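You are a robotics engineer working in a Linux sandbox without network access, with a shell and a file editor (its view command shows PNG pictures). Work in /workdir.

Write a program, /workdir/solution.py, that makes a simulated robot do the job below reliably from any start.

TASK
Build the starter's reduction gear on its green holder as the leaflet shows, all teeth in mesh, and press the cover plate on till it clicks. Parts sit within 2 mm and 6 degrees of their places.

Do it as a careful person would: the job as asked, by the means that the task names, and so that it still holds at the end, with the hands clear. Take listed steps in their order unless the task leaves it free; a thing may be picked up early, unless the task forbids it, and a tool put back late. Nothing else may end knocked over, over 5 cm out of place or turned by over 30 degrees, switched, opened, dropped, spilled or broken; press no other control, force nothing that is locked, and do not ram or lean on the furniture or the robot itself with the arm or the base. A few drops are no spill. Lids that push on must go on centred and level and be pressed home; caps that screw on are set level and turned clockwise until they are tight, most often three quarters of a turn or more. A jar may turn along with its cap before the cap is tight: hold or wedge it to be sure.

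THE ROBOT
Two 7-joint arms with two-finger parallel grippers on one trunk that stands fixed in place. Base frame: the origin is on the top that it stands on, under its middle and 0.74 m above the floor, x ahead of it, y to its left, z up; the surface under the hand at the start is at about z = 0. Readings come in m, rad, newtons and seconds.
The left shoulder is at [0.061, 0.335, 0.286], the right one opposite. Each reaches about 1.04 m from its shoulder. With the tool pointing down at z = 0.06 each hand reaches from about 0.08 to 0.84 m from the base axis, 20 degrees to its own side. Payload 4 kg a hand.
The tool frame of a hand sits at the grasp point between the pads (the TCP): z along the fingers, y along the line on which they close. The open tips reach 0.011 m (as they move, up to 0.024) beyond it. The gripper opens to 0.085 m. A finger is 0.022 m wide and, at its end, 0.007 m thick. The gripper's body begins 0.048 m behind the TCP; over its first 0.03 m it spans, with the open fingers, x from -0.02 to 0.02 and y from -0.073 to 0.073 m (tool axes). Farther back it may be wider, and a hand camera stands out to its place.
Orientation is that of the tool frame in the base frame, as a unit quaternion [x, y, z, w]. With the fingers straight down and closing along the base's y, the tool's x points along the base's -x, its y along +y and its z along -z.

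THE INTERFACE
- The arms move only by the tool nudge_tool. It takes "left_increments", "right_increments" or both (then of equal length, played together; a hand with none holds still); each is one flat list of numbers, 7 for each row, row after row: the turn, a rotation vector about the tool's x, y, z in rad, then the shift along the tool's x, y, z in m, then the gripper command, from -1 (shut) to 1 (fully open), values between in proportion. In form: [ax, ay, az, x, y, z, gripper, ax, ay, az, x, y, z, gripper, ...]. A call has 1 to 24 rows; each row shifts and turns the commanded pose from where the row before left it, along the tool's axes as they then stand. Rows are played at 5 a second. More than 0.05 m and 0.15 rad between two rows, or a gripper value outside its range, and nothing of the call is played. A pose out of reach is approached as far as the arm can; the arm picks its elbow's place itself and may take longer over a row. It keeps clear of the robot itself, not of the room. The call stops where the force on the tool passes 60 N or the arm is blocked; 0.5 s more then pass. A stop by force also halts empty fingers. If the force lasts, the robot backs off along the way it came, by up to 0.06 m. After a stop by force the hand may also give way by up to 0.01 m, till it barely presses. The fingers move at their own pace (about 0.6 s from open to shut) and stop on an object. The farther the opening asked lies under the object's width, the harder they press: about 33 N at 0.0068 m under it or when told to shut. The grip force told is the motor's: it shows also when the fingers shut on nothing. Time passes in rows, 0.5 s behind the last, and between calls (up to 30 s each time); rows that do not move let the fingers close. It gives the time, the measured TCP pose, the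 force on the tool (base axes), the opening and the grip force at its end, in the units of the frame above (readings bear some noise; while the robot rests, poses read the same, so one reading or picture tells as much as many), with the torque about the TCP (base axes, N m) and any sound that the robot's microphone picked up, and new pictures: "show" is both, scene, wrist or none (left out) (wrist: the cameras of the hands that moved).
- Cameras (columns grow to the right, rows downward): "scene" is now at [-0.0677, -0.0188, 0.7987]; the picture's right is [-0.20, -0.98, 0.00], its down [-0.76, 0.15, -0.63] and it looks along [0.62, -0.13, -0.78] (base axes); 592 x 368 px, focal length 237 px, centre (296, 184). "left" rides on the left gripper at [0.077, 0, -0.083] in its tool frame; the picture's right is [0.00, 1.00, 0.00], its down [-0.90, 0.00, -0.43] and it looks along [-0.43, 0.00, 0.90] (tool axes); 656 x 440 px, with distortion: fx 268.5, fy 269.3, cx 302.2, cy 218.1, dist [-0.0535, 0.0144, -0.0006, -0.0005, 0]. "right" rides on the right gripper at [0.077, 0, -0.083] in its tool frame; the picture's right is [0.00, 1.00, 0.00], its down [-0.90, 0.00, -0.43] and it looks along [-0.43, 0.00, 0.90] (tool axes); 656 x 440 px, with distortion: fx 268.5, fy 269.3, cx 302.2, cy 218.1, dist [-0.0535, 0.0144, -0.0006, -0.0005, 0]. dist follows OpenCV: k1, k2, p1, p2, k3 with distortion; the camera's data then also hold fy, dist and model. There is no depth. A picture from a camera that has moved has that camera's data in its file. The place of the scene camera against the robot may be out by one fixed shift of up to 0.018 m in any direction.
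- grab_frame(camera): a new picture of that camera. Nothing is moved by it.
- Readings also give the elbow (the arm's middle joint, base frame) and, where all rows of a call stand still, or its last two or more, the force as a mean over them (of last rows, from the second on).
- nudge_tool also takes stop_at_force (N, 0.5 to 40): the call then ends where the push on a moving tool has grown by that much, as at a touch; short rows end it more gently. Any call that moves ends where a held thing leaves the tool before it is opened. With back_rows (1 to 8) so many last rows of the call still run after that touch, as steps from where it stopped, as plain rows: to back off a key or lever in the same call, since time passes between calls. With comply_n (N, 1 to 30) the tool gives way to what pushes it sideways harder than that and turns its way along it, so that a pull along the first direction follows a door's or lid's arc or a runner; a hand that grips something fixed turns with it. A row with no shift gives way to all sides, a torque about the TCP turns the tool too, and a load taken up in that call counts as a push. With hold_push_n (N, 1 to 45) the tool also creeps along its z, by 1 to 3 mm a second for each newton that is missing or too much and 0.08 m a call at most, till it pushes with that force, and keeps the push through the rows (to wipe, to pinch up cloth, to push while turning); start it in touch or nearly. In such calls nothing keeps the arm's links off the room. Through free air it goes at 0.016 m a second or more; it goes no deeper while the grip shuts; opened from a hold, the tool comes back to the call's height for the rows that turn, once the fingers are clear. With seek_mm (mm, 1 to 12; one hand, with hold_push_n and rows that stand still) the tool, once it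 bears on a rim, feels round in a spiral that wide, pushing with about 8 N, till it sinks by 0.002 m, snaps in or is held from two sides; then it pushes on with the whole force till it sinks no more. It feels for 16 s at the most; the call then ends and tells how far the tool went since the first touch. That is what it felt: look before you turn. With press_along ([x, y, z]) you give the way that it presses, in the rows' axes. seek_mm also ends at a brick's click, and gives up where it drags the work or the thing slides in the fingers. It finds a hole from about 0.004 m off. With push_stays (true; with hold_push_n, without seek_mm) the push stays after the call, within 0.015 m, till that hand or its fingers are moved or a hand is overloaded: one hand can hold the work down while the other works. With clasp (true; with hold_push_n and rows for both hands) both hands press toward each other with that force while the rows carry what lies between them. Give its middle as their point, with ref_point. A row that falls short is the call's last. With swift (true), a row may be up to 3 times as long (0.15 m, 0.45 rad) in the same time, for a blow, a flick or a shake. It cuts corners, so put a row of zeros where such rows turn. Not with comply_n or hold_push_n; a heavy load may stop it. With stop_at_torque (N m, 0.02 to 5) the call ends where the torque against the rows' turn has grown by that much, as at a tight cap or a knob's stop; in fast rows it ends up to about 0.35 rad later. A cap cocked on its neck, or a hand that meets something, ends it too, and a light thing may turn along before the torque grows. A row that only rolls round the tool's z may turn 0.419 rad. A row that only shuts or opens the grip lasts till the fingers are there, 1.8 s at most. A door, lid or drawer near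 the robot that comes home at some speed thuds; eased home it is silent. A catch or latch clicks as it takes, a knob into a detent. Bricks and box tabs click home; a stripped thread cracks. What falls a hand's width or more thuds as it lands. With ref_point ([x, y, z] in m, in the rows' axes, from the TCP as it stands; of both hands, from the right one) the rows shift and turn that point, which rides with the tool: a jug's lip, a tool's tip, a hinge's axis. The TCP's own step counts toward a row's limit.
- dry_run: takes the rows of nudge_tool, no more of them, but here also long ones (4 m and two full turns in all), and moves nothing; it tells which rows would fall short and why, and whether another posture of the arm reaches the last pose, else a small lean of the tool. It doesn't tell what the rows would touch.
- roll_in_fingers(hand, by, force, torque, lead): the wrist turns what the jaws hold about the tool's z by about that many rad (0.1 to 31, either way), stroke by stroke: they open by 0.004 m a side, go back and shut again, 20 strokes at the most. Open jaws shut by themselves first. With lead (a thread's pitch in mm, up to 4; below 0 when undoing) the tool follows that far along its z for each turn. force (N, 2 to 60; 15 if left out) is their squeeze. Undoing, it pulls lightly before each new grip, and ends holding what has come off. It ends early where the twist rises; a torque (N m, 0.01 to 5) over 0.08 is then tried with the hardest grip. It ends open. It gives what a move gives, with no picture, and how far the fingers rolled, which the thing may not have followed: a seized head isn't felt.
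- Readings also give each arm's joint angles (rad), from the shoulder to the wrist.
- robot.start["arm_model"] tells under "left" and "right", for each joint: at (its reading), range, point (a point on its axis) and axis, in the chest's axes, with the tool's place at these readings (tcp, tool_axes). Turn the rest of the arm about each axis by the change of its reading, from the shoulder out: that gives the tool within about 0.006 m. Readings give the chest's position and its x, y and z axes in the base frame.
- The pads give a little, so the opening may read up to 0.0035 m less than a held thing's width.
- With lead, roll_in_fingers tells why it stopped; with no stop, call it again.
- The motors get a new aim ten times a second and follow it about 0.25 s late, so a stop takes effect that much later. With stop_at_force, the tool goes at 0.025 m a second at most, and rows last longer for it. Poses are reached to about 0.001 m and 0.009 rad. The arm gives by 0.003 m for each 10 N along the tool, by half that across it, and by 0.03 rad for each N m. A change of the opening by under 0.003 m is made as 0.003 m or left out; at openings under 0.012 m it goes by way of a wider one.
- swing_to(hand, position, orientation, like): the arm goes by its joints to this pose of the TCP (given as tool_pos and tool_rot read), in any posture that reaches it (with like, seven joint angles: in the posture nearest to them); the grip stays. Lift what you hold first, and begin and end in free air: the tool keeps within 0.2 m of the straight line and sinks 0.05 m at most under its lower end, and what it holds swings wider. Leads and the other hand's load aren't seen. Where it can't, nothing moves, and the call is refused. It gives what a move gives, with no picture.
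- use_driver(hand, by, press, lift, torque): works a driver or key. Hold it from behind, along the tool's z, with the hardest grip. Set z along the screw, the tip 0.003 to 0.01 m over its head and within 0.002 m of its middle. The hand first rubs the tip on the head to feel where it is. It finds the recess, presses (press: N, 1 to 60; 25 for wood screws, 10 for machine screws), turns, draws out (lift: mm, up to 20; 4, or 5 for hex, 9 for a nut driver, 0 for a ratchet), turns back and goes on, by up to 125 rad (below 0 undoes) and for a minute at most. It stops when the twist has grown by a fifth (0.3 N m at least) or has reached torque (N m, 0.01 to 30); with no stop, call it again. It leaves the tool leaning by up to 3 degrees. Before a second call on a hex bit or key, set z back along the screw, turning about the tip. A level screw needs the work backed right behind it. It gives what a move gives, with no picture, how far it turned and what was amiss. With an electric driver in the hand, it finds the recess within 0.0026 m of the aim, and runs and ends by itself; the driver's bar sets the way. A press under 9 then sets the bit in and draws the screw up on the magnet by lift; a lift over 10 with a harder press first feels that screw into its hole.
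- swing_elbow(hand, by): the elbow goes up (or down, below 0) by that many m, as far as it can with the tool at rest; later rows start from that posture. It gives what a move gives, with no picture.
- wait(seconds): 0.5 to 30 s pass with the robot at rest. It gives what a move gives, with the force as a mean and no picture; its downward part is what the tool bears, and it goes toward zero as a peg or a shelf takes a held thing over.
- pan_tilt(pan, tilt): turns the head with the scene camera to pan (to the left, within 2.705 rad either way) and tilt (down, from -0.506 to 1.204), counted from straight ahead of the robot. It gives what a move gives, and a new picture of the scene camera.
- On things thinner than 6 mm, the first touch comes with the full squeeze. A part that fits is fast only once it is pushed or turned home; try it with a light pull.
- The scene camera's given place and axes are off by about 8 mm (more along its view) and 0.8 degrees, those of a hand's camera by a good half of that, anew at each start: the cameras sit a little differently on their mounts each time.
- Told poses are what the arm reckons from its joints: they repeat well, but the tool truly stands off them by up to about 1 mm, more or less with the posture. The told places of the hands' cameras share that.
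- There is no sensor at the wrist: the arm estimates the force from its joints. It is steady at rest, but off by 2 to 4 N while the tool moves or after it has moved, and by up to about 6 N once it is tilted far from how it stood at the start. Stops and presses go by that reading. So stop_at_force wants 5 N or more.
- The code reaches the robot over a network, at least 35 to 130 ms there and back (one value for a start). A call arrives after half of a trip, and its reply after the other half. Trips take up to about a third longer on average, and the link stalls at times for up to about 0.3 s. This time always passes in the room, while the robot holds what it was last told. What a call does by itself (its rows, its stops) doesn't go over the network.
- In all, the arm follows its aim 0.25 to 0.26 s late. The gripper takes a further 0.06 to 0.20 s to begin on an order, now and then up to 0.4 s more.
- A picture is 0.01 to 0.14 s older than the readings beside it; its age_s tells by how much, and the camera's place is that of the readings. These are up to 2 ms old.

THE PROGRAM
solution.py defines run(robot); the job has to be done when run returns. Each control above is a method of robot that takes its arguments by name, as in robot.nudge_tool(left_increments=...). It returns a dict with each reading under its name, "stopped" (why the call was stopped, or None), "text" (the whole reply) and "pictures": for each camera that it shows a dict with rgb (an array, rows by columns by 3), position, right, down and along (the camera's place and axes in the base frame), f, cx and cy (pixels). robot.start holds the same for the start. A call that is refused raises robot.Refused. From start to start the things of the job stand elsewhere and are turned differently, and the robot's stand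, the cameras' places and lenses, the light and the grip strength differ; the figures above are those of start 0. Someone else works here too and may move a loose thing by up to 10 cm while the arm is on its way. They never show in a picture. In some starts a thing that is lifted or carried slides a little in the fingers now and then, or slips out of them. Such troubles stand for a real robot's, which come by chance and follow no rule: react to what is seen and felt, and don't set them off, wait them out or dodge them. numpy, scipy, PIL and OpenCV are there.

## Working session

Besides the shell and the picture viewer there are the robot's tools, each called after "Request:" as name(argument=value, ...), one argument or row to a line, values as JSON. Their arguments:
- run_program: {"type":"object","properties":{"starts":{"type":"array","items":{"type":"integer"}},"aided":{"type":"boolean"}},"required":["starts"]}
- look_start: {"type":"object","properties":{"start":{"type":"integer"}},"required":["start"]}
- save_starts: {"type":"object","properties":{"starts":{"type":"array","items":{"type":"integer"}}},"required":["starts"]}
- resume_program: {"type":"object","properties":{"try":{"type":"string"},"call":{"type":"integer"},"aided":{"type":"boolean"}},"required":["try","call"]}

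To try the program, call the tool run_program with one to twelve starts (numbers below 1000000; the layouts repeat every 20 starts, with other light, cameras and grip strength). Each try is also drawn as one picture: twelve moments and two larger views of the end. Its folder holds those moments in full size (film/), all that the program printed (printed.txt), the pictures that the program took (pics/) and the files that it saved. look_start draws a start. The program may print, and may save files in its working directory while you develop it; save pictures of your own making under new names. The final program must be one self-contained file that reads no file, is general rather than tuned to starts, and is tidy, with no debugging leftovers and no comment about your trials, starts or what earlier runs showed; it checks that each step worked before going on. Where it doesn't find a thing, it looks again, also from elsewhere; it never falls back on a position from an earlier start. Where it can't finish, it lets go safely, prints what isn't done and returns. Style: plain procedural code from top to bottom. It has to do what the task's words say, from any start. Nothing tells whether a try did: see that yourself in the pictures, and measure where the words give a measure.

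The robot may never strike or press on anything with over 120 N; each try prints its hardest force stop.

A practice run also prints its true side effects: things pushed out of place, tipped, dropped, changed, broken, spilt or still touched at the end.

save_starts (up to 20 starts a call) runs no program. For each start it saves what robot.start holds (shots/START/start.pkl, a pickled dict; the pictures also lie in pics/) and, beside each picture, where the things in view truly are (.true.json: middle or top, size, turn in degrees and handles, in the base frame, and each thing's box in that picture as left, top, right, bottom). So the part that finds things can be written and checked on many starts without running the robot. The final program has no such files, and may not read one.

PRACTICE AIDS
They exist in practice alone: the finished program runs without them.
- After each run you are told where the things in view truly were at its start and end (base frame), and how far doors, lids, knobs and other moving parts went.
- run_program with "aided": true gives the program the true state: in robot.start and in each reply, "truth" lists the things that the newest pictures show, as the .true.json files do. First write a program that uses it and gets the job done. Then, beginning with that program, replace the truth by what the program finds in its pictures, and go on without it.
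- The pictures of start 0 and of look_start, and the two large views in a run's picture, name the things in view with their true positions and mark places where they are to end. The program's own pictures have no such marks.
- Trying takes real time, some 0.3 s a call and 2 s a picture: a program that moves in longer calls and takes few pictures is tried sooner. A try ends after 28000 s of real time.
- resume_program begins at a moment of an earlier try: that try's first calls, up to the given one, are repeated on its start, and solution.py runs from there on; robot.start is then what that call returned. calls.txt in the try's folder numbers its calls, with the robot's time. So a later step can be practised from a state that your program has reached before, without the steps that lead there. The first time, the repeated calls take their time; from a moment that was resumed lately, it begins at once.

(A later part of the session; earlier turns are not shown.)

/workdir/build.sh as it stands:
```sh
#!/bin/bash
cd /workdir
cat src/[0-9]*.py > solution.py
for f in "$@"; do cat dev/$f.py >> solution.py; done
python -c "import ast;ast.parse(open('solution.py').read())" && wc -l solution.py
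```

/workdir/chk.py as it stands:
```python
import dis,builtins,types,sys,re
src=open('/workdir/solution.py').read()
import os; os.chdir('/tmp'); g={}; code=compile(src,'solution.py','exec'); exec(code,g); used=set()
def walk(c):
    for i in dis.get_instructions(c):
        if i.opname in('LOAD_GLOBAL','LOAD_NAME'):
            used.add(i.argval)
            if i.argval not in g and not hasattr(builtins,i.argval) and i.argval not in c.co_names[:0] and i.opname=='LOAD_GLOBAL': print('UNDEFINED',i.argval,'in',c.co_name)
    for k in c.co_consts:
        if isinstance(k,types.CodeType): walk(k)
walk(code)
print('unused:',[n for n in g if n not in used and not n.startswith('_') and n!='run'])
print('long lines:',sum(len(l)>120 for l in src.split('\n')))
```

```bash
cd /workdir && ./build.sh && python chk.py; wc -l solution.py; sed -n 1,420p solution.py
```

```text
1896 solution.py
unused: []
long lines: 0
1896 solution.py
"""Builds the starter's reduction gear on its green holder and presses the cover plate on.

Lengths are in mm and angles in rad. A hand's pose is (x, y, z, yaw, pitch, roll); at zero
angles the fingers point down and close along y, and the camera rides on the -x side.
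"""
import functools
import itertools
import math

import cv2
import numpy as np
from scipy.optimize import least_squares
from scipy.spatial.transform import Rotation

TURN = 2 * math.pi
HANDS = ('left', 'right')
SIDE = {'left': 1, 'right': -1}
OTHER = {'left': 'right', 'right': 'left'}
SHOULDER = {'left': np.array([61.0, 335.0]), 'right': np.array([61.0, -335.0])}
FINGERS_DOWN = np.diag([-1.0, 1.0, -1.0])
OPEN = 85.0
SKY = 135.0  # everything on the table but the leaflet is lower than this

state = {}


# ---------------------------------------------------------------- shapes
# An outline is a list of points on visible edges, each with the edge's direction.

def polar(radius, angle):
    return radius * np.array([math.cos(angle), math.sin(angle)])


def nearest(angle, to, period=TURN):
    return angle + period * round((to - angle) / period)


def distance(points, spot):
    """How far the nearest of the points is from the spot, as seen from above."""
    return np.linalg.norm(np.atleast_2d(points)[:, :2] - spot[:2], axis=1).min(initial=np.inf)


def arc(radius, z, count, centre=(0, 0), start=0.0, end=TURN):
    a = start + (np.arange(count) + 0.5) / count * (end - start)
    return np.c_[centre[0] + radius * np.cos(a), centre[1] + radius * np.sin(a), np.full(count, z),
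                 -np.sin(a), np.cos(a), np.zeros(count)]


def spokes(radius, z, count):
    return arc(radius, z, count)[:, [0, 1, 2, 4, 3, 5]] * [1, 1, 1, 1, -1, 1]


def edge(a, b, count):
    a, b = np.array(a, float), np.array(b, float)
    share = (np.arange(count)[:, None] + 0.5) / count
    return np.c_[a + share * (b - a), np.tile((b - a) / np.linalg.norm(b - a), (count, 1))]


def oblong(x0, x1, half, z, count, corner):
    return np.vstack([edge((x, corner - half, z), (x, half - corner, z), count) for x in (x0, x1)]
                     + [edge((x0 + corner, y, z), (x1 - corner, y, z), count) for y in (-half, half)])


def frame(place):
    """The matrix of a shift by (x, y, z) and a turn by (yaw, pitch, roll); left out angles are zero."""
    matrix = np.eye(4)
    matrix[:3, :3] = Rotation.from_euler('ZYX', np.r_[place[3:], 0, 0, 0][:3]).as_matrix()
    matrix[:3, 3] = place[:3]
    return matrix


def place_of(matrix):
    return np.r_[matrix[:3, 3], Rotation.from_matrix(matrix[:3, :3]).as_euler('ZYX')]


def moved(points, matrix):
    return points @ matrix[:3, :3].T + matrix[:3, 3]


def placed(outline, place):
    matrix = frame(place)
    return np.c_[moved(outline[:, :3], matrix), outline[:, 3:] @ matrix[:3, :3].T]


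def turned(outline, yaw):
    return placed(outline, [0, 0, 0, yaw])


def walls(outline, bottom=0, step=6):
    """Points on the upright faces that go down from the outline."""
    return np.array([(x, y, z) for x, y, top in outline[:, :3]
                     for z in np.linspace(bottom, top, math.ceil((top - bottom) / step) + 1)])


def mirrored(*pieces):
    outline = np.vstack(pieces)
    return np.vstack([outline, outline * [1, -1, 1, 1, -1, 1]])


def threefold(*pieces):
    return np.vstack([turned(np.vstack(pieces), k * TURN / 3) for k in range(3)])


# A solid is a list of tubes and boxes. A tube's corners are in (radius, nothing, height).

def tube(inner, outer, low, high, centre=(0, 0), teeth=None):
    corners = np.array([[inner, -1, low], [outer, 1, high]])
    return {'round': True, 'corners': corners, 'place': (*centre, 0), 'teeth': teeth}


def box(low, high, yaw=0.0):
    return {'round': False, 'corners': np.array([low, high]), 'place': (0, 0, 0, yaw)}


def inside(solid, points):
    within = False
    for piece in solid:
        own = moved(points, np.linalg.inv(frame(piece['place'])))
        if piece['round']:
            own[..., 0], own[..., 1] = np.hypot(own[..., 0], own[..., 1]), 0
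        within = within | ((own >= piece['corners'][0]) & (own <= piece['corners'][1])).all(axis=-1)
    return within


def filled(solid, step=7):
    """Points all through the solid."""
    points = []
    for piece in solid:
        xs, ys, zs = (np.linspace(a, b, math.ceil((b - a) / step) + 1) for a, b in piece['corners'].T)
        if piece['round']:
            own = np.vstack([arc(radius, z, math.ceil(TURN * radius / (2.2 if z == zs[-1] else step)))[:, :3]
                             for radius in xs for z in zs])
        else:
            own = np.array([(x, y, z) for x in xs for y in ys for z in zs])
        points.append(moved(own, frame(piece['place'])))
    return np.vstack(points)


def sharp_edges(solid, step):
    """The outline of all the solid's edges, without the seams between its pieces, and of its teeth."""
    lines, teeth = [], []
    for piece in solid:
        (x0, y0, z0), (x1, y1, z1) = piece['corners']
        if piece['round']:
            own = [arc(radius, z, math.ceil(TURN * radius / step))
                   for radius in {x0, x1} - {piece['teeth']} for z in (z0, z1)]
            for radius in {x0, x1} & {piece['teeth']}:
                count, out = math.ceil(2.5 * radius / step), 1 if radius == x1 else -1
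                teeth += [spokes(radius - 1.3 * out, z, count) for z in (z0, z1)]
                teeth += [edge((x, y, z0), (x, y, z1), 2) for x, y in arc(radius, 0, count)[:, :2]]
        else:
            corners = [np.array([x, y, z]) for x in (x0, x1) for y in (y0, y1) for z in (z0, z1)]
            own = [edge(a, b, math.ceil(max(b - a) / step)) for a, b in itertools.combinations(corners, 2)
                   if np.count_nonzero(b - a) == 1]
        lines.append(placed(np.vstack(own), piece['place']))
    lines = np.vstack(lines)
    u = np.cross(lines[:, 3:], [0.3, 0.5, 0.8])
    v = np.cross(lines[:, 3:], u)
    buried = sum(inside(solid, lines[:, :3] + x * u + y * v) for x, y in arc(0.3, 0, 8)[:, :2])
    return np.vstack([lines[buried % 4 > 0], *teeth])


def gripper_boxes(width):
    """Boxes (low corner, high corner) round the fingers, their links, the camera and the wrist, in tool axes."""
    tip, half = tip_reach(width), width / 2
    return np.array([[[-11.5, half, tip - 38], [11.5, half + 8, tip]],
                     [[-11.5, -half - 8, tip - 38], [11.5, -half, tip]],
                     [[-20, -half - 32, tip - 60], [20, half + 32, tip - 38]],
                     [[-20, -73, -100], [20, 73, tip - 60]],
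                     [[-57, -45, -175], [100, 45, -82]],
                     [[-60, -60, -330], [60, 60, -175]]])


HOLDER = np.vstack([oblong(-50, 75, 60, 6, 16, 4), arc(30, 62, 48), arc(16.25, 60.3, 32)])
FINGERS = mirrored(edge((-11, 42.8, -21), (-11, 42.8, 7), 10), edge((-8, 42.8, 12.1), (8, 42.8, 12.1), 8),
                   edge((11, 44.25, -24), (11, 44.25, 8), 10), edge((11, 49.44, -24), (11, 49.44, 8), 10),
                   edge((11, 45.2, -25.5), (11, 48.4, -25.5), 5), edge((11, 45.2, 8.5), (11, 48.4, 8.5), 5))


# ---------------------------------------------------------------- the parts
# A tint is a range of (warmth, greenness, lightness), each counted from that of the table.

ANY = (-99.0, -99.0, -99.0), (99.0, 99.0, 99.0)
GREY = (-0.8, -0.1, -0.25), (-0.17, 0.08, 2.0)
DARK = (-0.8, -0.1, -3.0), (-0.08, 0.08, -0.2)
METAL = DARK[0], GREY[1]
BROWN = (0.08, -0.02, -0.6), (0.9, 0.14, 1.0)
WOOD = (-0.14, -0.06, -1.2), (0.4, 0.09, 0.7)
PLAIN = (-0.12, -0.04, -0.5), (0.17, 0.04, 0.5)
GREEN = (-1.6, 0.15, -2.5), (-0.1, 1.2, 0.8)
YELLOW = (-0.35, 0.07, -0.2), (0.9, 0.35, 2.0)

POCKET = mirrored(edge((47.3, 0, 44), (47.3, 6.6, 44), 3), edge((51.05, 0, 44), (51.05, 9, 44), 4),
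                  edge((39.6, 8.3, 44), (46.3, 8.3, 44), 3), edge((42, 12.14, 44), (49, 12.14, 44), 4),
                  arc(42.05, 44, 12, start=0.33, end=TURN / 6), arc(35.4, 44, 12, start=0.16, end=TURN / 6))
CASE_RIM = turned(threefold(POCKET), TURN / 2)
EAR = np.vstack([arc(3.8, 22, 14, (56, 0)), arc(9, 22, 16, (56, 0), -1.3, 1.3),
                 mirrored(edge((49, 10.8, 22), (58, 8.8, 22), 6))])
RING_RIM = threefold(mirrored(arc(35, 14, 14, start=0.14, end=TURN / 6)))
LUGS = threefold(mirrored(edge((36, 3, 14), (45, 3, 14), 7), edge((46, 0, 14), (46, 2, 14), 2)))
BUSH = np.vstack([arc(5.5, 11.5, 28), arc(3.2, 12, 16)])
BLOCK = np.vstack([oblong(-64.5, 64.5, 29.5, 63, 50, 3), arc(7, 63, 25, (40, 0)), arc(7, 63, 25, (-40, 0))])
PIN = arc(2.4, 80, 12, (18.75, 0))
THIRDS = np.arange(3) * TURN / 3

# The parts, in the axes in which they stand at the start.
SOLID = {'case': [tube(35.4, 42, 16, 44), tube(7, 42, 16, 22), tube(11, 16, 0, 17), box((40, -9.5, 16), (64, 9.5, 22)),
                  *(box((40, -12, 16), (51, 12, 44), yaw + TURN / 2) for yaw in THIRDS)],
         'carrier': [tube(0, 6, 0, 61), tube(0, 26, 60, 66),
                     *(tube(0, 3, 65, 80, polar(18.75, yaw)) for yaw in THIRDS)],
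         'damper': [box((-4, -8, 0), (4, 8, 4)), box((-4, 3, 0), (4, 8, 14)), box((-4, -8, 0), (4, -3, 14))],
         'ring': [tube(28.9, 35, 0, 14, teeth=28.9), *(box((34, -3, 4), (46, 3, 14), yaw) for yaw in THIRDS)],
         'bush': [tube(3, 5.4, 0, 12)],
         'planet': [tube(5.4, 12.3, 0, 12, teeth=12.3)],
         'sun': [tube(0, 3, 59, 64), tube(0, 8.8, 63, 76, teeth=8.8), tube(0, 6, 75, 101)],
         'cover': [tube(8, 42, 0, 3), tube(8, 16, 0, 13)]}

# Points on and in each thing.
BODY = {**{kind: filled(solid) for kind, solid in SOLID.items()},
        'block': walls(BLOCK[::2]),
        'holder': walls(np.vstack([oblong(-50, 75, 60, 8, 18, 0), arc(30, 62, 30), arc(6, 80, 6, (56, 0))])),
        'leaflet': np.array([(0.55 * z, y, z) for y in range(-220, 221, 11) for z in range(0, 271, 9)]),
        'wall': np.array([(400, y, z) for y in range(-900, 901, 36) for z in range(0, 750, 36)])}

# Points on the robot's foot, trunk, front plate and shoulders.
ROBOT = [walls(arc(56, 30, 36, (-8, 0))), walls(arc(40, 700, 20, (-20, 0)), step=15),
         walls(oblong(0, 74, 26, 98, 8, 0), 70),
         *(walls(arc(46, 330, 24, SHOULDER[hand]), step=15) for hand in HANDS)]

# Edges that a picture of the gear shows only when the part is at home.
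MARKS = {'case': CASE_RIM, 'carrier': arc(25.6, 66, 60), 'damper': mirrored(edge((-2.5, 3.6, 13), (2.5, 3.6, 13), 8)),
         'ring': spokes(30, 13.5, 100), 'bush': arc(5.5, 11.5, 28), 'planet': spokes(11, 11.5, 50),
         'sun': arc(5.5, 101, 36), 'cover': arc(16, 13, 40)}

# In the order of the leaflet. count: how many there are; seat: the height of the part's axes when it is home;
# entry: how far above that it first meets the others; drop: how far above it is let go, at the least;
# lean: how far the hand may lean to put it in; top, tips, press: where, how far open and with which forces
# the fingers press it home.
PARTS = {kind: dict(zip(('count', 'seat', 'entry', 'drop', 'lean', 'top', 'tips', 'press'), row)) for kind, *row in (
    ('case', 1, 48, 18, 1.5, 0.05, 92, 70, (12, 25)),
    ('carrier', 1, 11, 60, 20, 0.95, 77, 0, (15,)),
    ('damper', 3, 78, 14, 4, 0.05, 92, 0, (15,)),
    ('ring', 1, 78, 14, 4, 0.05, 92, 58, (15,)),
    ('bush', 3, 77, 14, 4, 0.05, 91.5, 0, (15,)),
    ('planet', 3, 77, 15, 4, 0.05, 91.5, 0, (15,)),
    ('sun', 1, 14, 13, 5.5, 0.95, 115, 0, (15,)),
    ('cover', 1, 92, 24, 5, 0.05, 105, 18, (15, 25, 35, 45)))}
RIM = 92.0  # the height of the case's rim on the holder


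def form(kind, outline, period, tint, level, face, around, grips, origin=(0, 0, 0), tilt=0.0):
    """One way in which a thing rests, in axes that stand level on the table.

    period: the turn after which it looks the same; level, face, around: the height and the radii at which its tint
    is, and is not, to be seen; grips: (x, y, z, yaw, width, bite, roll), where and how wide the fingers take it and how
    far their tips reach beyond; origin: the place of the axes in which it stands; tilt: how far it may lean.
    """
    return {'kind': kind, 'outline': np.vstack(outline), 'period': period, 'tint': tint, 'level': level, 'face': face,
            'around': around, 'grips': grips, 'origin': origin, 'tilt': tilt}


def all_round(z, width, bite, count=18):
    return [(0, 0, z, k * TURN / count, width, bite, 0) for k in range(count)]


def sides(x, z, width, bite):
    return [(x, 0, z, yaw, width, bite, 0) for yaw in (0, TURN / 2)]


def ends(x, z, width, bite):
    return [(x, 0, z, yaw, width, bite, 0) for yaw in (TURN / 4, -TURN / 4)]


WALL_GRIPS = [(*polar(37.8, k * TURN / 3 + by), 44, k * TURN / 3 + by + side * TURN / 4, 8.0, 11, 0)
              for k in range(3) for by in (-0.3, 0, 0.3) for side in (-1, 1)]
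CARRIER_LIES = (-49, 0, 5.7, 0, 1.25)
# A damper with its slot out of sight rests on its head or on an end. A quarter turn lays either of them flat.
BLANK_DAMPER = form('damper', [oblong(-4, 4, 7.5, 15, 8, 0.8)], TURN / 2, DARK, 13, (1, 3), 15,
                    sides(0, 14, 15.2, 6.5) + ends(0, 14, 8.2, 6.5), (0, 0, 14.5, 0, 0, TURN / 2))
FORMS = [
    form('case', [CASE_RIM, EAR, arc(14, 22, 30)], TURN, GREY, 44, (24, 38.5), 70, WALL_GRIPS),
    form('carrier', [arc(25.6, 66, 70), arc(3.3, 66, 12), threefold(PIN)], TURN / 3, GREY, 66, (10, 22), 36,
         all_round(63, 51.6, 4.5), tilt=0.1),
    form('carrier', [mirrored(edge((-47, 6, 6.3), (2, 6, 22.5), 14)), edge((-49.5, -4, 11), (-49.5, 4, 11), 6),
                     placed(np.vstack([arc(25.7, 60, 24, start=1.4, end=4.9), arc(25.7, 66, 44),
                                       mirrored(edge((0, 26, 60.5), (0, 26, 65.5), 9))]), CARRIER_LIES)],
         TURN, GREY, 22, (1, 4), 62, sides(10.8, 25.6, 51.6, 8), CARRIER_LIES),
    form('damper', [oblong(-4, 4, 8, 14, 8, 0.8)], TURN / 2, DARK, 12, (1, 3), 15,
         ends(0, 14, 8.2, 5.5) + sides(0, 14, 16.2, 5.5)),
    form('damper', [mirrored(edge((-6.7, 0, 7.5), (-6.7, 7, 7.5), 5), edge((-6, 8, 8), (6, 8, 8), 8),
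                             edge((-3, 3, 8), (5, 3, 8), 6), edge((7, 4.5, 8), (7, 7.5, 8), 3),
                             edge((-3.8, 0, 8), (-3.8, 2, 8), 2))],
         TURN, DARK, 7, (5.5,), 16, sides(0, 8, 16.2, 5) + ends(0, 8, 14.2, 5), (-7, 0, 4, 0, TURN / 4)),
    BLANK_DAMPER,
    form('ring', [RING_RIM, LUGS], TURN / 3, GREY, 14, (32,), 19, all_round(14, 70.3, 5.5, 6)),
    form('bush', [arc(5.2, 11.5, 28), arc(2.7, 12, 16)], 0, BROWN, 11, (4.4,), 10, all_round(12, 11.0, 4.8)),
    form('bush', [mirrored(edge((-5, 5.2, 5.5), (5, 5.2, 5.5), 10), edge((-6, 0, 10), (-6, 4, 10), 4),
                           edge((6, 0, 10), (6, 4, 10), 4))],
         TURN / 2, BROWN, 8, (2, 4), 13, sides(1, 8, 11.0, 5) + ends(0, 8, 12.0, 4), (-6, 0, 5.5, 0, TURN / 4)),
    form('planet', [arc(5.25, 12, 36)], 0, GREY, 12, (7.5, 9.5), 18, all_round(12, 24.3, 4.8)),
    form('planet', [mirrored(edge((-4, 12.3, 12.3), (4, 12.3, 12.3), 6), edge((-6, 0, 22), (-6, 10, 19), 9),
                             edge((6, 0, 22), (6, 10, 19), 9))],
         TURN / 2, METAL, 20, (2, 4.5), 19, sides(3, 13, 24.3, 3) + ends(0, 20, 12.0, 5), (-6, 0, 12.3, 0, TURN / 4)),
    form('sun', [arc(4.4, 101, 24), arc(6, 100, 36)], 0, GREY, 101, (2, 4), 15, all_round(101, 11.7, 16)),
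    form('sun', [mirrored(edge((-2, 5.4, 8.2), (19, 5.4, 6), 14), edge((-16, 8.3, 9.7), (-5, 8.3, 8.5), 8),
                          edge((-3.2, 0, 16), (-3.2, 6, 14), 4),
                          edge((-16.5, 3.5, 15), (-16.5, 8, 13), 4), edge((21.4, 0, 11), (21.4, 3.5, 10), 4))],
         TURN, METAL, 12, (2, 4), 28, sides(9, 8.5, 11.7, 5) + ends(0.4, 8.5, 42.0, 4), (-79.6, 0, 16.3, 0, 1.675)),
    form('cover', [arc(42, 3, 80), arc(8, 13, 24)], 0, YELLOW, 4, (22, 36), 50, all_round(13, 32.0, 7.5))]
STANDING = {shape['kind']: shape for shape in reversed(FORMS)}
LYING_CARRIER, LYING_DAMPER = FORMS[2], FORMS[4]


def across(width, low, high, radius=0):
    strip = np.array([(radius, y * min(width / 6, 4), z) for y in (-1, 0, 1) for z in np.linspace(low, high, 9)])
    return [(moved(strip, frame([0, 0, 0, yaw])), (*polar(1, yaw), 0), width)
            for yaw in np.arange(0, TURN if radius else TURN / 2, TURN / 36)]


def flats(width, way, outline):
    return [(outline[:, :3], way, width)]


# Where a part can be taken in any attitude: points half way between the pads, the line of closing, and the width.
PINCHES = {'case': across(32, 0, 12) + across(8, 34, 44, 37.8),
           'carrier': across(11.7, 25, 45) + across(51.6, 60, 66),
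           'damper': flats(8.2, (1, 0, 0), placed(oblong(-7, 7, 8, 0, 6, 0), [0, 0, 7, 0, TURN / 4]))
           + flats(16.2, (0, 1, 0), placed(oblong(-4, 4, 7, 0, 6, 0), [0, 0, 7, 0, 0, TURN / 4]))
           + flats(14.2, (0, 0, 1), oblong(-4, 4, 8, 7, 6, 0)),
           'ring': across(70.3, 0, 14) + across(6.3, 0, 14, 32) + flats(14, (0, 0, 1), arc(34, 7, 36)),
           'bush': across(11, 0, 12) + flats(12, (0, 0, 1), arc(5.5, 6, 24)),
           'planet': across(24.3, 0, 12) + across(7.6, 0, 12, 8.5) + flats(12, (0, 0, 1), arc(12, 6, 24)),
           'sun': across(11.7, 82, 98),
           'cover': across(32, 4, 13) + across(84, 0, 3)}


# ---------------------------------------------------------------- moving the hands

def pose(x, y, z, yaw=0.0, pitch=0.0, roll=0.0):
    return np.array([x, y, z, yaw, pitch, roll], float)


def axes_of(q):
    return Rotation.from_euler('ZYX', q[3:]).as_matrix() @ FINGERS_DOWN


def raised(q, by):
    return q + pose(0, 0, by)


def at_height(q, z):
    return raised(q, z - q[2])


def tip_reach(width):
    """How far the finger tips stand beyond the grasp point at this opening."""
    return math.sqrt(57.5 ** 2 - (37 - (OPEN - width) / 2) ** 2) - 33


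def middle_yaw(hand, xy):
    """The yaw at which the wrist is half way through its range."""
    x, y = xy[:2] - SHOULDER[hand]
    return math.atan2(y, x) + SIDE[hand] * math.pi


def measured(hand):
    """The hand's pose as read, its yaw counted on through whole turns of the wrist."""
    reply = state['reply']
    turn = Rotation.from_quat(reply[hand + '_tool_rot']).as_matrix() @ FINGERS_DOWN
    q = np.r_[np.array(reply[hand + '_tool_pos']) * 1000, Rotation.from_matrix(turn).as_euler('ZYX')]
    q[3] = nearest(q[3], middle_yaw(hand, q) - SIDE[hand] * reply[hand + '_joint angles'][6])
    return q


def opening(hand):
    return state['reply'][hand + '_width'] * 1000


def is_at(hand, q):
    return (np.abs(measured(hand) - q) < pose(2.5, 2.5, 2.5, 0.03, 0.03, 0.03)).all()


def stations(start, poses, step, turn):
    path = [start]
    for goal in poses:
        way = goal - path[-1]
        count = max(1, math.ceil(max(np.linalg.norm(way[:3]) / step, np.abs(way[3:]).sum() / turn)))
        path += list(np.linspace(path[-1], goal, count + 1)[1:])
    return path


def increments(hand, path):
    grip = float(np.clip(2 * state['width'][hand] / OPEN - 1, -1, 1))
    rows = []
    for a, b in zip(path, path[1:]):
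        back = axes_of(a).T
        rows += [*Rotation.from_matrix(back @ axes_of(b)).as_rotvec(), *(back @ (b - a)[:3] / 1000), grip]
    return {hand + '_increments': [float(value) for value in rows]}


def play(hand, path, **options):
    state['reply'] = state['robot'].nudge_tool(**increments(hand, path), **options)
    state['heard'] += ' ' + str(state['reply'].get('heard', ''))
    if not is_at(OTHER[hand], state['aim'][OTHER[hand]]):
        state['aim'][OTHER[hand]] = measured(OTHER[hand])
    return state['reply']['stopped']


def move(hand, poses, step=45.0, show='none', **options):
    """Takes the hand through the poses and tells whether it came to the last of them."""
    ahead = stations(state['aim'][hand], poses, step, 0.14)[1:]
    retries = 2
    while ahead:
        part, ahead = ahead[:23], ahead[23:]
        stopped = play(hand, [state['aim'][hand], *part, part[-1]], show='none' if ahead else show, **options)
        here = measured(hand)
        miss = here - part[-1]
        if not stopped and is_at(hand, part[-1]):
            state['aim'][hand] = part[-1] + (0.3 if np.abs(miss).max() < 1.3 else 1) * miss
            continue
```

```bash
cd /workdir && sed -n 420,880p solution.py
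```

```text
            continue
        state['aim'][hand] = here
        if stopped or not retries:
            return False
        retries -= 1
        passed = int(np.argmin([np.linalg.norm((q - here) * pose(1, 1, 1, 300, 300, 300)) for q in part]))
        ahead = stations(here, part[passed:] + ahead, 45.01, 0.1401)[1:]
    return True


def ease_arm(hand):
    """Undoes what the arm's posture does as the hand moves about: the elbow sinks, or the upper arm turns over."""
    robot, q = state['robot'], state['aim'][hand]
    _, lean, twist = state['reply'][hand + '_joint angles'][:3]
    if q[2] < SKY - 10:
        return
    if lean > 0.15 and 0.7 < abs(twist) < 1.7 or lean < -0.62 and abs(twist) > 1.2:
        state['reply'] = robot.swing_elbow(hand=hand, by=0.2)
    bearing, lean, twist, *rest = state['reply'][hand + '_joint angles']
    half_turn = math.copysign(math.pi, twist)
    if abs(twist) > 1.7 and abs(lean) < 0.62 and abs(bearing - half_turn) < 2.6:
        move(hand, [at_height(q, max(q[2], SKY + 65))])
        try:
            state['reply'] = robot.swing_to(hand=hand, position=state['reply'][hand + '_tool_pos'],
                                            orientation=state['reply'][hand + '_tool_rot'],
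                                            like=[bearing - half_turn, -lean, twist - half_turn, *rest])
        except robot.Refused:
            return
        state['aim'][hand] = measured(hand)


def reachable(hand, poses):
    path = stations(state['aim'][hand], poses, 400.0, 1.6)
    try:
        return 'every row is in reach' in state['robot'].dry_run(**increments(hand, path))['text']
    except state['robot'].Refused:
        return False


def route(hand, start, goal, height):
    """Up to the height, across to above the goal and down to it; round the hand's own shoulder, if that is near."""
    level = np.linspace(at_height(start, max(start[2], height)), at_height(goal, max(goal[2], height)), 7)
    out = level[:, :2] - SHOULDER[hand]
    radius, bearing = np.linalg.norm(out, axis=1), np.arctan2(out[:, 1], out[:, 0])
    if radius.min() > min(280, radius[0], radius[-1]) - 5:
        return [level[0], level[-1], goal]
    bow = np.linspace((radius[0], bearing[0]), (radius[-1], bearing[-1]), 7)
    bow[1:-1, 0] = np.minimum(bow[1:-1, 0], 400)
    level[:, :2] = SHOULDER[hand] + [polar(*place) for place in bow]
    return [*level, goal]


def set_fingers(hand, width, show='none'):
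    state['width'][hand] = width
    play(hand, [state['aim'][hand]] * 3, show=show)


def trim(hand, goal, tolerance, lead=(0, 0, 0)):
    """Steps the hand about till the point that it leads (in its own axes) reads this close to where it should be."""
    for _ in range(4):
        miss = moved(np.array(lead), frame(goal)) - moved(np.array(lead), frame(measured(hand)))
        if np.hypot(*miss[:2]) < tolerance:
            return
        aim = goal + pose(*(0.3 * miss[:2]), 0)
        move(hand, [raised(aim, 2), aim])


def bear_down(hand, force, slide=0, **options):
    """Pushes straight down with this force, and then slides this far while it pushes."""
    q = state['aim'][hand]
    down = [float(part) for part in axes_of(q).T @ [0, 0, -1]]
    sliding = stations(q, [q + slide], 1.5, 0.14)[1:] if np.any(slide) else []
    play(hand, [q] * 7 + sliding, hold_push_n=force, press_along=down, **options)
    state['aim'][hand] = measured(hand)


# ---------------------------------------------------------------- pictures

def picture(camera):
    """The newest picture of a camera, with the place from which it was taken."""
    view = dict(state['reply']['pictures'][camera], camera=camera)
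    u, _, v = np.linalg.svd(np.stack([view['right'], view['down'], view['along']], axis=1))
    view['told'] = u @ v
    view['tones'] = cv2.GaussianBlur(16 * np.sqrt(view['rgb'].astype(np.float32) + 8), (0, 0), 0.6)
    if camera == 'scene':
        view.update(eye=np.array(view['position']) * 1000, axes=view['told'], fy=view['f'], dist=np.zeros(5),
                    clear=np.ones(view['rgb'].shape[:2], np.uint8))
        return view
    view.update(tool=measured(camera), width=opening(camera))
    return tinted(masked(mounted(view, state['mount'].get(camera))))


def mounted(view, mount):
    """The view with the camera's mount (a shift from the grasp point and a small turn) applied."""
    if mount is None:
        mount = np.r_[(np.array(view['position']) * 1000 - view['tool'][:3]) @ view['told'], 0, 0, 0]
    return dict(view, mount=mount, eye=view['tool'][:3] + view['told'] @ mount[:3],
                axes=view['told'] @ Rotation.from_rotvec(mount[3:]).as_matrix())


def project(view, points):
    q = (points - view['eye']) @ view['axes']
    depth = np.maximum(q[..., 2], 0.45 * np.linalg.norm(q, axis=-1))
    x, y = q[..., 0] / depth, q[..., 1] / depth
    k1, k2, p1, p2, k3 = view['dist']
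    r2 = x * x + y * y
    scale = 1 + r2 * (k1 + r2 * (k2 + r2 * k3))
    return np.stack([view['cx'] + view['f'] * (x * scale + 2 * p1 * x * y + p2 * (r2 + 2 * x * x)),
                     view['cy'] + view['fy'] * (y * scale + p1 * (r2 + 2 * y * y) + 2 * p2 * x * y)], axis=-1)


def in_base(outline, tool):
    turn = axes_of(tool)
    return np.c_[outline[:, :3] @ turn.T + tool[:3], outline[:, 3:] @ turn.T]


def silhouette(view, bodies):
    """Marks the pixels that the bodies cover, each given by points and taken as bulging all round."""
    covered = np.zeros(view['rgb'].shape[:2], np.uint8)
    for points in bodies:
        pixels = project(view, points[(points - view['eye']) @ view['axes'][:, 2] > 0])
        if len(pixels):
            cv2.fillConvexPoly(covered, cv2.convexHull(np.round(pixels).astype(np.int32)), 1)
    return covered


def masked(view):
    """Marks the pixels that the hand's own fingers leave clear."""
    tip, half = tip_reach(view['width']), view['width'] / 2
    blocks = [[(x, side * y, z) for x in (-wide, wide) for y, z in corners] for side in (-1, 1) for wide, corners in (
        (11.5, [(half, tip + 0.5), (half + 8, tip + 0.5), (half, tip - 38), (half + 13, tip - 38)]),
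        (20, [(half, tip - 39), (half + 28, tip - 39), (73, -70), (8, -70)]))]
    blocks.append([(x, y, z) for x in (-25, 25) for y in (-38, 38) for z in (-48, -75)])
    bodies = [np.array(block) @ axes_of(view['tool']).T + view['tool'][:3] for block in blocks]
    return dict(view, clear=1 - silhouette(view, bodies))


def sample(image, pixels, how=cv2.INTER_LINEAR):
    pixels = np.asarray(pixels, np.float32)
    if pixels.ndim == 2:
        return sample(image, pixels[None], how)[0]
    return cv2.remap(image, pixels[..., 0], pixels[..., 1], how)


def find_edges(view, outline, reach):
    """For each point of the outline: the nearby edge in the picture, its normal, and how distinct it is."""
    pixels = project(view, outline[:, :3])
    way = project(view, outline[:, :3] + 0.1 * outline[:, 3:]) - pixels
    way /= np.linalg.norm(way, axis=1, keepdims=True) + 1e-9
    normal = way[:, ::-1] * [1, -1]
    steps = np.arange(-reach - 0.75, reach + 0.8, 0.25)
    cuts = pixels[:, None] + steps[:, None] * normal[:, None]
    profile = sum(sample(view['tones'], cuts + shift * way[:, None], cv2.INTER_CUBIC) for shift in (-0.8, 0, 0.8))
    slope = np.linalg.norm(profile[:, 4:] - profile[:, :-4], axis=2) / 3
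    steps = steps[3:-3]
    peaks = (slope[:, 1:-1] >= slope[:, 2:]) & (slope[:, 1:-1] > slope[:, :-2])
    best = np.argmax(peaks * slope[:, 1:-1] * np.exp(-(steps / reach) ** 2), axis=1)
    each = np.arange(len(best))
    a, b, c = (slope[each, best + k] for k in range(3))
    offset = steps[best] + 0.25 * np.clip(0.5 * (a - c) / np.minimum(a - 2 * b + c, -1e-6), -1, 1)
    glare = profile.min(axis=(1, 2)) > 3 * 253
    seen = (sample(view['clear'], cuts[:, [0, -1]], cv2.INTER_NEAREST).min(axis=1) > 0) & ~glare
    return pixels + offset[:, None] * normal, normal, seen * peaks[each, best] * np.clip(b / 12, 0, 1), seen


def fit(scene, guess, spread, reaches=(3, 2, 1.5, 1.5)):
    """Adjusts the numbers till the outlines of scene(numbers), pairs of view and outline, lie on edges.

    The spread says how far each number may be from its guess. Gives the numbers, and the share of
    the outlines in sight that found its edges.
    """
    guess, spread = np.array(guess, float), np.array(spread, float)
    shift = np.zeros(len(guess))

    def misses(shift):
        pairs = scene(guess + shift * spread)
        return np.concatenate([np.sum((project(view, outline[:, :3]) - pixels) * normal, axis=1)
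                               for (view, outline), (pixels, normal, _, _) in zip(pairs, found)])

    def softened(shift):
        miss = 4 * weights * misses(shift) / reach
        return np.r_[reach / 4 * np.sign(miss) * np.sqrt(np.log1p(miss * miss)), 0.3 * shift]

    for reach in reaches:
        found = [find_edges(view, outline, reach) for view, outline in scene(guess + shift * spread)]
        weights = np.concatenate([edges[2] for edges in found])
        shift = least_squares(softened, shift, max_nfev=6).x
    in_sight = sum(edges[3].sum() for edges in found)
    return guess + shift * spread, np.sum(weights * np.exp(-misses(shift) ** 2)) / max(in_sight, 0.3 * len(weights))


def overhead(view, centre, half, z, cell, layer='tones'):
    """The level z of the picture as seen from above (x along the rows), and how well each cell is seen."""
    steps = np.arange(-half, half + cell / 2, cell)
    x, y = np.meshgrid(centre[0] + steps, centre[1] + steps, indexing='ij')
    points = np.stack([x, y, np.full_like(x, z)], axis=-1)
    pixels = project(view, points)
    steep = (view['eye'][2] - z) / np.linalg.norm(points - view['eye'], axis=-1)
    ahead = (points - view['eye']) @ view['axes'][:, 2] > 0.5 * np.linalg.norm(points - view['eye'], axis=-1)
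    seen = sample(cv2.erode(view['clear'], np.ones((7, 7), np.uint8), borderValue=0), pixels, cv2.INTER_NEAREST)
    return sample(view[layer], pixels), (seen * ahead * np.maximum(steep - 0.55, 0)).astype(np.float32), points


def tinted(view):
    """Adds each pixel's warmth, greenness and lightness, counted from those of the table about it."""
    red, green, blue = np.moveaxis(2 * np.log(view['tones']), -1, 0)
    tints = np.stack([red - blue, green - (red + blue) / 2, green], axis=-1)
    image, weight, _ = overhead(dict(view, tints=tints), view['eye'], 250, 0, 6, 'tints')
    table = image[(weight > 0) & (image[..., 0] > 0.15) & (image[..., 0] < 0.72) & (image[..., 1] < 0.1)]
    tints -= np.median(table, axis=0) if len(table) else np.float32([0.43, 0.03, 10.4])
    coarse = tints[::4, ::4]
    bare = (np.abs(coarse) < [0.17, 0.04, 0.5]).all(axis=2).astype(np.float32)
    drift = cv2.GaussianBlur(coarse * bare[..., None], (0, 0), 12)
    drift /= cv2.GaussianBlur(bare, (0, 0), 12)[..., None] + 0.03
    return dict(view, tints=tints - cv2.resize(drift, tints.shape[1::-1]))


def grain(image):
    """Edges as vectors that turn twice as fast as the edge does, of length 1 where it is distinct."""
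    gx, gy = (cv2.Sobel(image, cv2.CV_32F, *order, scale=0.125) for order in ((0, 1), (1, 0)))
    xx, yy, xy = (gx * gx).sum(axis=2), (gy * gy).sum(axis=2), (gx * gy).sum(axis=2)
    return np.stack([xx - yy, 2 * xy], axis=-1) / (xx + yy + 25)[..., None]


def stencil(outline, cell):
    """The outline drawn on cells, in three layers: the two of its grain, and the plain count."""
    half = math.ceil(np.abs(outline[:, :2]).max() / cell) + 2
    kernel = np.zeros((2 * half + 1, 2 * half + 1, 3), np.float32)
    where = np.round(outline[:, :2] / cell).astype(int) + half
    tx, ty = outline[:, 3], outline[:, 4]
    np.add.at(kernel, (where[:, 0], where[:, 1]), np.c_[ty * ty - tx * tx, -2 * tx * ty, np.ones(len(outline))])
    return kernel / len(outline)


def match(views, outlines, centre, half, cell):
    """How well the best of the outlines, all on one level, fits at each cell round the centre, and which that is."""
    total = weights = 0
    for view in views:
        image, weight, points = overhead(view, centre, half, outlines[0][0, 2], cell)
        total, weights = total + grain(image) * weight[..., None], weights + weight
    field = total / np.maximum(weights, 0.05)[..., None]
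    scores = [sum(cv2.filter2D(field[..., k], -1, kernel[..., k], borderType=cv2.BORDER_CONSTANT) for k in range(2))
              for kernel in (stencil(outline, cell) for outline in outlines)]
    return np.max(scores, axis=0), np.argmax(scores, axis=0), points


def peak(score):
    return np.unravel_index(np.argmax(score), score.shape)


def best_cells(score, apart, least, count):
    score = score + 0.01 * cv2.blur(score, (5, 5))
    top = score >= cv2.dilate(score, np.ones((2 * apart + 1, 2 * apart + 1), np.uint8))
    cells = np.argwhere(top & (score > least))
    return [tuple(cell) for cell in cells[np.argsort(-score[tuple(cells.T)])[:count]]]


# ---------------------------------------------------------------- keeping clear of things

def surface(thing):
    return moved(BODY[thing['form']['kind']], frame(thing['place']) @ frame(thing['form']['origin']))


def fixtures():
    return ROBOT + [moved(BODY[name], frame(state[name])) for name in ('holder', 'leaflet', 'block') if name in state]


def obstacles(but=None):
    things = [surface(thing) for thing in state['loose'] + built_things() if thing is not but]
    return np.vstack([*fixtures(), moved(BODY['wall'], frame(state['holder'])), *things])


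def hand_points(q, width):
    corners = [corner for low, high in gripper_boxes(width) for corner in itertools.product(*zip(low, high))]
    return np.array(corners) @ axes_of(q).T + q[:3]


def room(poses, width, points, load=None, enough=0):
    """The least gap between the points and the hand, with the points of its load, at any of the poses."""
    boxes = gripper_boxes(width)
    if load is not None:
        load = load @ FINGERS_DOWN
        boxes = np.concatenate([boxes, [[load.min(axis=0), load.max(axis=0)]]])
    least = 100.0
    for q in poses:
        near = points[np.linalg.norm(points[:, :2] - q[:2], axis=1) < 150 + 330 * np.hypot(*q[4:])]
        near = (near - q[:3]) @ axes_of(q)
        gaps = np.maximum(np.maximum(boxes[:, :1] - near, near - boxes[:, 1:]), 0)
        over_table = hand_points(q, width)[:, 2].min() - state['holder'][2]
        least = min(least, np.linalg.norm(gaps, axis=2).min(initial=100), 10 * (over_table - 1))
        if least < enough:
            break
    return least


def load_points():
    """The held part's surface in the hand's axes, or None."""
    return state['held'] and surface(state['held'])


def wound(hand, q):
    return np.r_[q[:3], nearest(q[3], middle_yaw(hand, q)), q[4:]]


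def strain(hand, q):
    """How awkward the pose is for the arm: 0 in the middle of its range, 10 or more beyond it."""
    wrist = q[:3] - 310 * axes_of(q)[:, 2]
    stretch = np.linalg.norm(wrist - np.r_[SHOULDER[hand], 286])
    twist = abs(q[3] - middle_yaw(hand, q))
    if not 225 < stretch < 740 or twist > 3.0:
        return 10.0
    return max(0, 300 - stretch) / 40 + max(0, stretch - 600) / 60 + 2 * max(0, twist - 1.9) + 0.05 * twist


def way_to(hand, goal, height=SKY, then=(), but=None):
    """A free way to the goal at that height: straight, by the holder, or after a step toward the holder. Or None.

    The arm has to reach all of it, and from there the further poses.
    """
    if strain(hand, goal) >= 10:
        return None
    berth = moved(BODY['leaflet'] * (1, 1.2, 1.08) - (15, 0, 0), frame(state['leaflet']))  # a touch would shift it
    start, points = state['aim'][hand], np.vstack([obstacles(but), berth])
    leave, arrive = (np.r_[state['holder'][:2], max(height, start[2], goal[2]), q[3:]] for q in (start, goal))
    for way in (route(hand, start, goal, height), route(hand, start, leave, SKY) + route(hand, arrive, goal, height),
                [start] + route(hand, start + pose(*(0.25 * (leave - start)[:2]), 0), goal, height)):
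        free = room(stations(way[0], way[1:], 30, 0.3)[1:], state['width'][hand], points, load_points()) >= 1
        if free and reachable(hand, way + list(then)):
            return way
    return None


def go(hand, goal, height=SKY, then=(), but=None, show='none'):
    """Takes the hand to the goal if there is a way, and tells whether it came there.

    A hand that finds no way on from close by the robot first goes back as it came.
    """
    ease_arm(hand)
    way, trail = way_to(hand, goal, height, then, but), state['trail'][hand]
    while way is None and trail and state['aim'][hand][0] < 80:
        move(hand, [at_height(q, max(q[2], state['aim'][hand][2])) for q in trail.pop()[::-1]])
        way = way_to(hand, goal, height, then, but)
    if way is None:
        return False
    trail.append(way)
    return move(hand, way, show=show)


def park(hand):
    """Swings the arm as far to its own side as there is room, and tells whether it is out of the way."""
    for turn in np.arange(1.3, -0.9, -0.3):
        for radius, z in ((390, 210), (330, 210), (280, 330)):
            xy = SHOULDER[hand] + polar(radius, state['holder'][3] + SIDE[hand] * turn)
            if go(hand, pose(*xy, z, middle_yaw(hand, xy) - SIDE[hand] * 1.2), z):
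                return True
    return False


def take_turn(hand):
    """Tells whether this arm may work, after getting the other one out of its way."""
    if state['at work'] != hand and park(OTHER[hand]):
        state['at work'] = hand
    return state['at work'] == hand


# ---------------------------------------------------------------- the holder and the cameras' mounts

def spot_holder(view, centre, half):
    """The holder's place (x, y, z, yaw, pitch, roll) in one picture, and how sure that is."""
    image, weight, points = overhead(view, centre, half, 30, 4)
    green = (image[..., 1] - image[..., 0] > 0.06 * image[..., 1]) & (image[..., 1] > image[..., 2]) & (weight > 0)
    amount = cv2.GaussianBlur(green.astype(np.float32), (0, 0), 9)
    if amount.max() < 0.45:
        return None, 0.0
    score, _, points = match([view], [np.vstack([arc(30, 62, 90), arc(17, 62, 50)])], points[peak(amount)], 90, 1.5)
    near, yaws = points[peak(score)], np.arange(0, TURN, 0.04)
    score, best, points = match([view], [turned(oblong(-50, 75, 60, 6, 60, 2), yaw) for yaw in yaws], near, 120, 1.5)
    cell = peak(score * (np.linalg.norm(points[..., :2] - near[:2], axis=-1) < 5))
    return fit(lambda place: [(view, placed(HOLDER, place))], [*points[cell][:2], 0, yaws[best[cell]], 0, 0],
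               [5, 5, 5, 0.05, 0.01, 0.01], (5, 3, 2, 1.5))


def calibrate(hand, views):
    """Finds how the hand's camera sits, from pictures of the holder and of the hand's own fingers."""
    spotted = [(view, *spot_holder(view, state['holder'], 120)) for view in views]
    spotted = [(view, project(view, placed(HOLDER, place)[:, :3])) for view, place, sure in spotted if sure > 0.5]
    if len(spotted) < 4:
        return False
    guess = np.r_[np.mean([view['mount'] for view, _ in spotted], axis=0), state['holder'][:4]]
    spread = np.array([6, 6, 6, 0.012, 0.012, 0.012, 30, 30, 2, 0.1])

    def misses(shift):
        numbers = guess + shift * spread
        points = placed(HOLDER, numbers[6:])[:, :3]
        return np.concatenate([0.2 * (project(mounted(view, numbers[:6]), points) - pixels).ravel()
                               for view, pixels in spotted] + [shift])

    def scene(numbers, fingers):
        pairs, outline = [], placed(HOLDER, numbers[6:])
        for view, _ in spotted:
            view = mounted(view, numbers[:6])
            pairs.append((view, outline))
            if fingers:
                pairs.append((dict(view, clear=np.ones_like(view['clear'])), in_base(FINGERS, view['tool'])))
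        return pairs

    numbers = guess + least_squares(misses, np.zeros(10), loss='soft_l1').x * spread
    numbers, _ = fit(lambda numbers: scene(numbers, False), numbers, spread * [1, 1, 1, 1, 1, 1, 1, 1, 0.01, 1])
    numbers, sure = fit(lambda numbers: scene(numbers, True), numbers, spread, (4, 3, 2, 1.5))
    if sure < 0.5:
        return False
    state['mount'][hand], state['holder seen by'][hand] = numbers[:6], numbers[6:]
    return True


# ---------------------------------------------------------------- finding things in pictures

def hidden(view, points):
    """Which of the points lie low down behind the block or the gear, as the view sees them."""
    def sight_line_at(z):
        return points + (view['eye'] - points) * (z - points[..., 2:]) / (view['eye'][2] - points[..., 2:])

    behind = np.linalg.norm(sight_line_at(75)[..., :2] - state['holder'][:2], axis=-1) < 45
    if 'block' in state:
        on_top = moved(sight_line_at(63), np.linalg.inv(frame(state['block'])))
        behind |= (np.abs(on_top[..., :2]) < (68, 33)).all(axis=-1)
    return behind & (points[..., 2] < 50)


def tint_shares(views, tints, centre, half, z, cell):
    """For each cell of the level round the centre: how much the views agree that it has each of the tints."""
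    total = weights = 0
    for view in views:
        masks = np.dstack([cv2.inRange(view['tints'], *tint) for tint in tints]).astype(np.float32) / 255
        image, weight, points = overhead(dict(view, masks=masks), centre, half, z, cell, 'masks')
        weight = (weight * np.float32([1, 0.2])[hidden(view, points).astype(int)]) ** 2
        total, weights = total + np.moveaxis(np.atleast_3d(image), 2, 0) * weight, weights + weight
    return total / np.maximum(weights, 0.002), points


def along(share, outline, cell):
    return cv2.filter2D(share, -1, stencil(outline, cell)[..., 2], borderType=cv2.BORDER_CONSTANT)


def find_leaflet(views):
    """Notes the middle of the leaflet's foot: a long line with white behind it and none before it."""
    (share,), points = tint_shares(views, [GREY], by_holder(190, 0), 340, 0, 2.5)
    near = np.linalg.norm(points[..., :2] - by_holder(190, 0), axis=-1) < 120
    best = 0.5
    for yaw in state['holder'][3] + np.arange(-0.2, 0.2, 0.02):
        behind, before = (along(share, turned(edge((x, -210, 0), (x, 210, 0), 200), yaw), 2.5) for x in (4, -4))
        score = (behind - before) * near
        if score.max() > best:
            best, state['leaflet'] = score.max(), np.r_[points[peak(score)], yaw]


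def find_block(views):
    """Notes the place of the wooden block that holds the sun gear."""
    yaws, centre = np.arange(0, TURN / 2, 0.04), by_holder(-80, 0)
    score, best, points = match(views, [turned(BLOCK, yaw) for yaw in yaws], centre, 500, 2)
    (wood,), _ = tint_shares(views, [WOOD], centre, 500, 63, 2)
```

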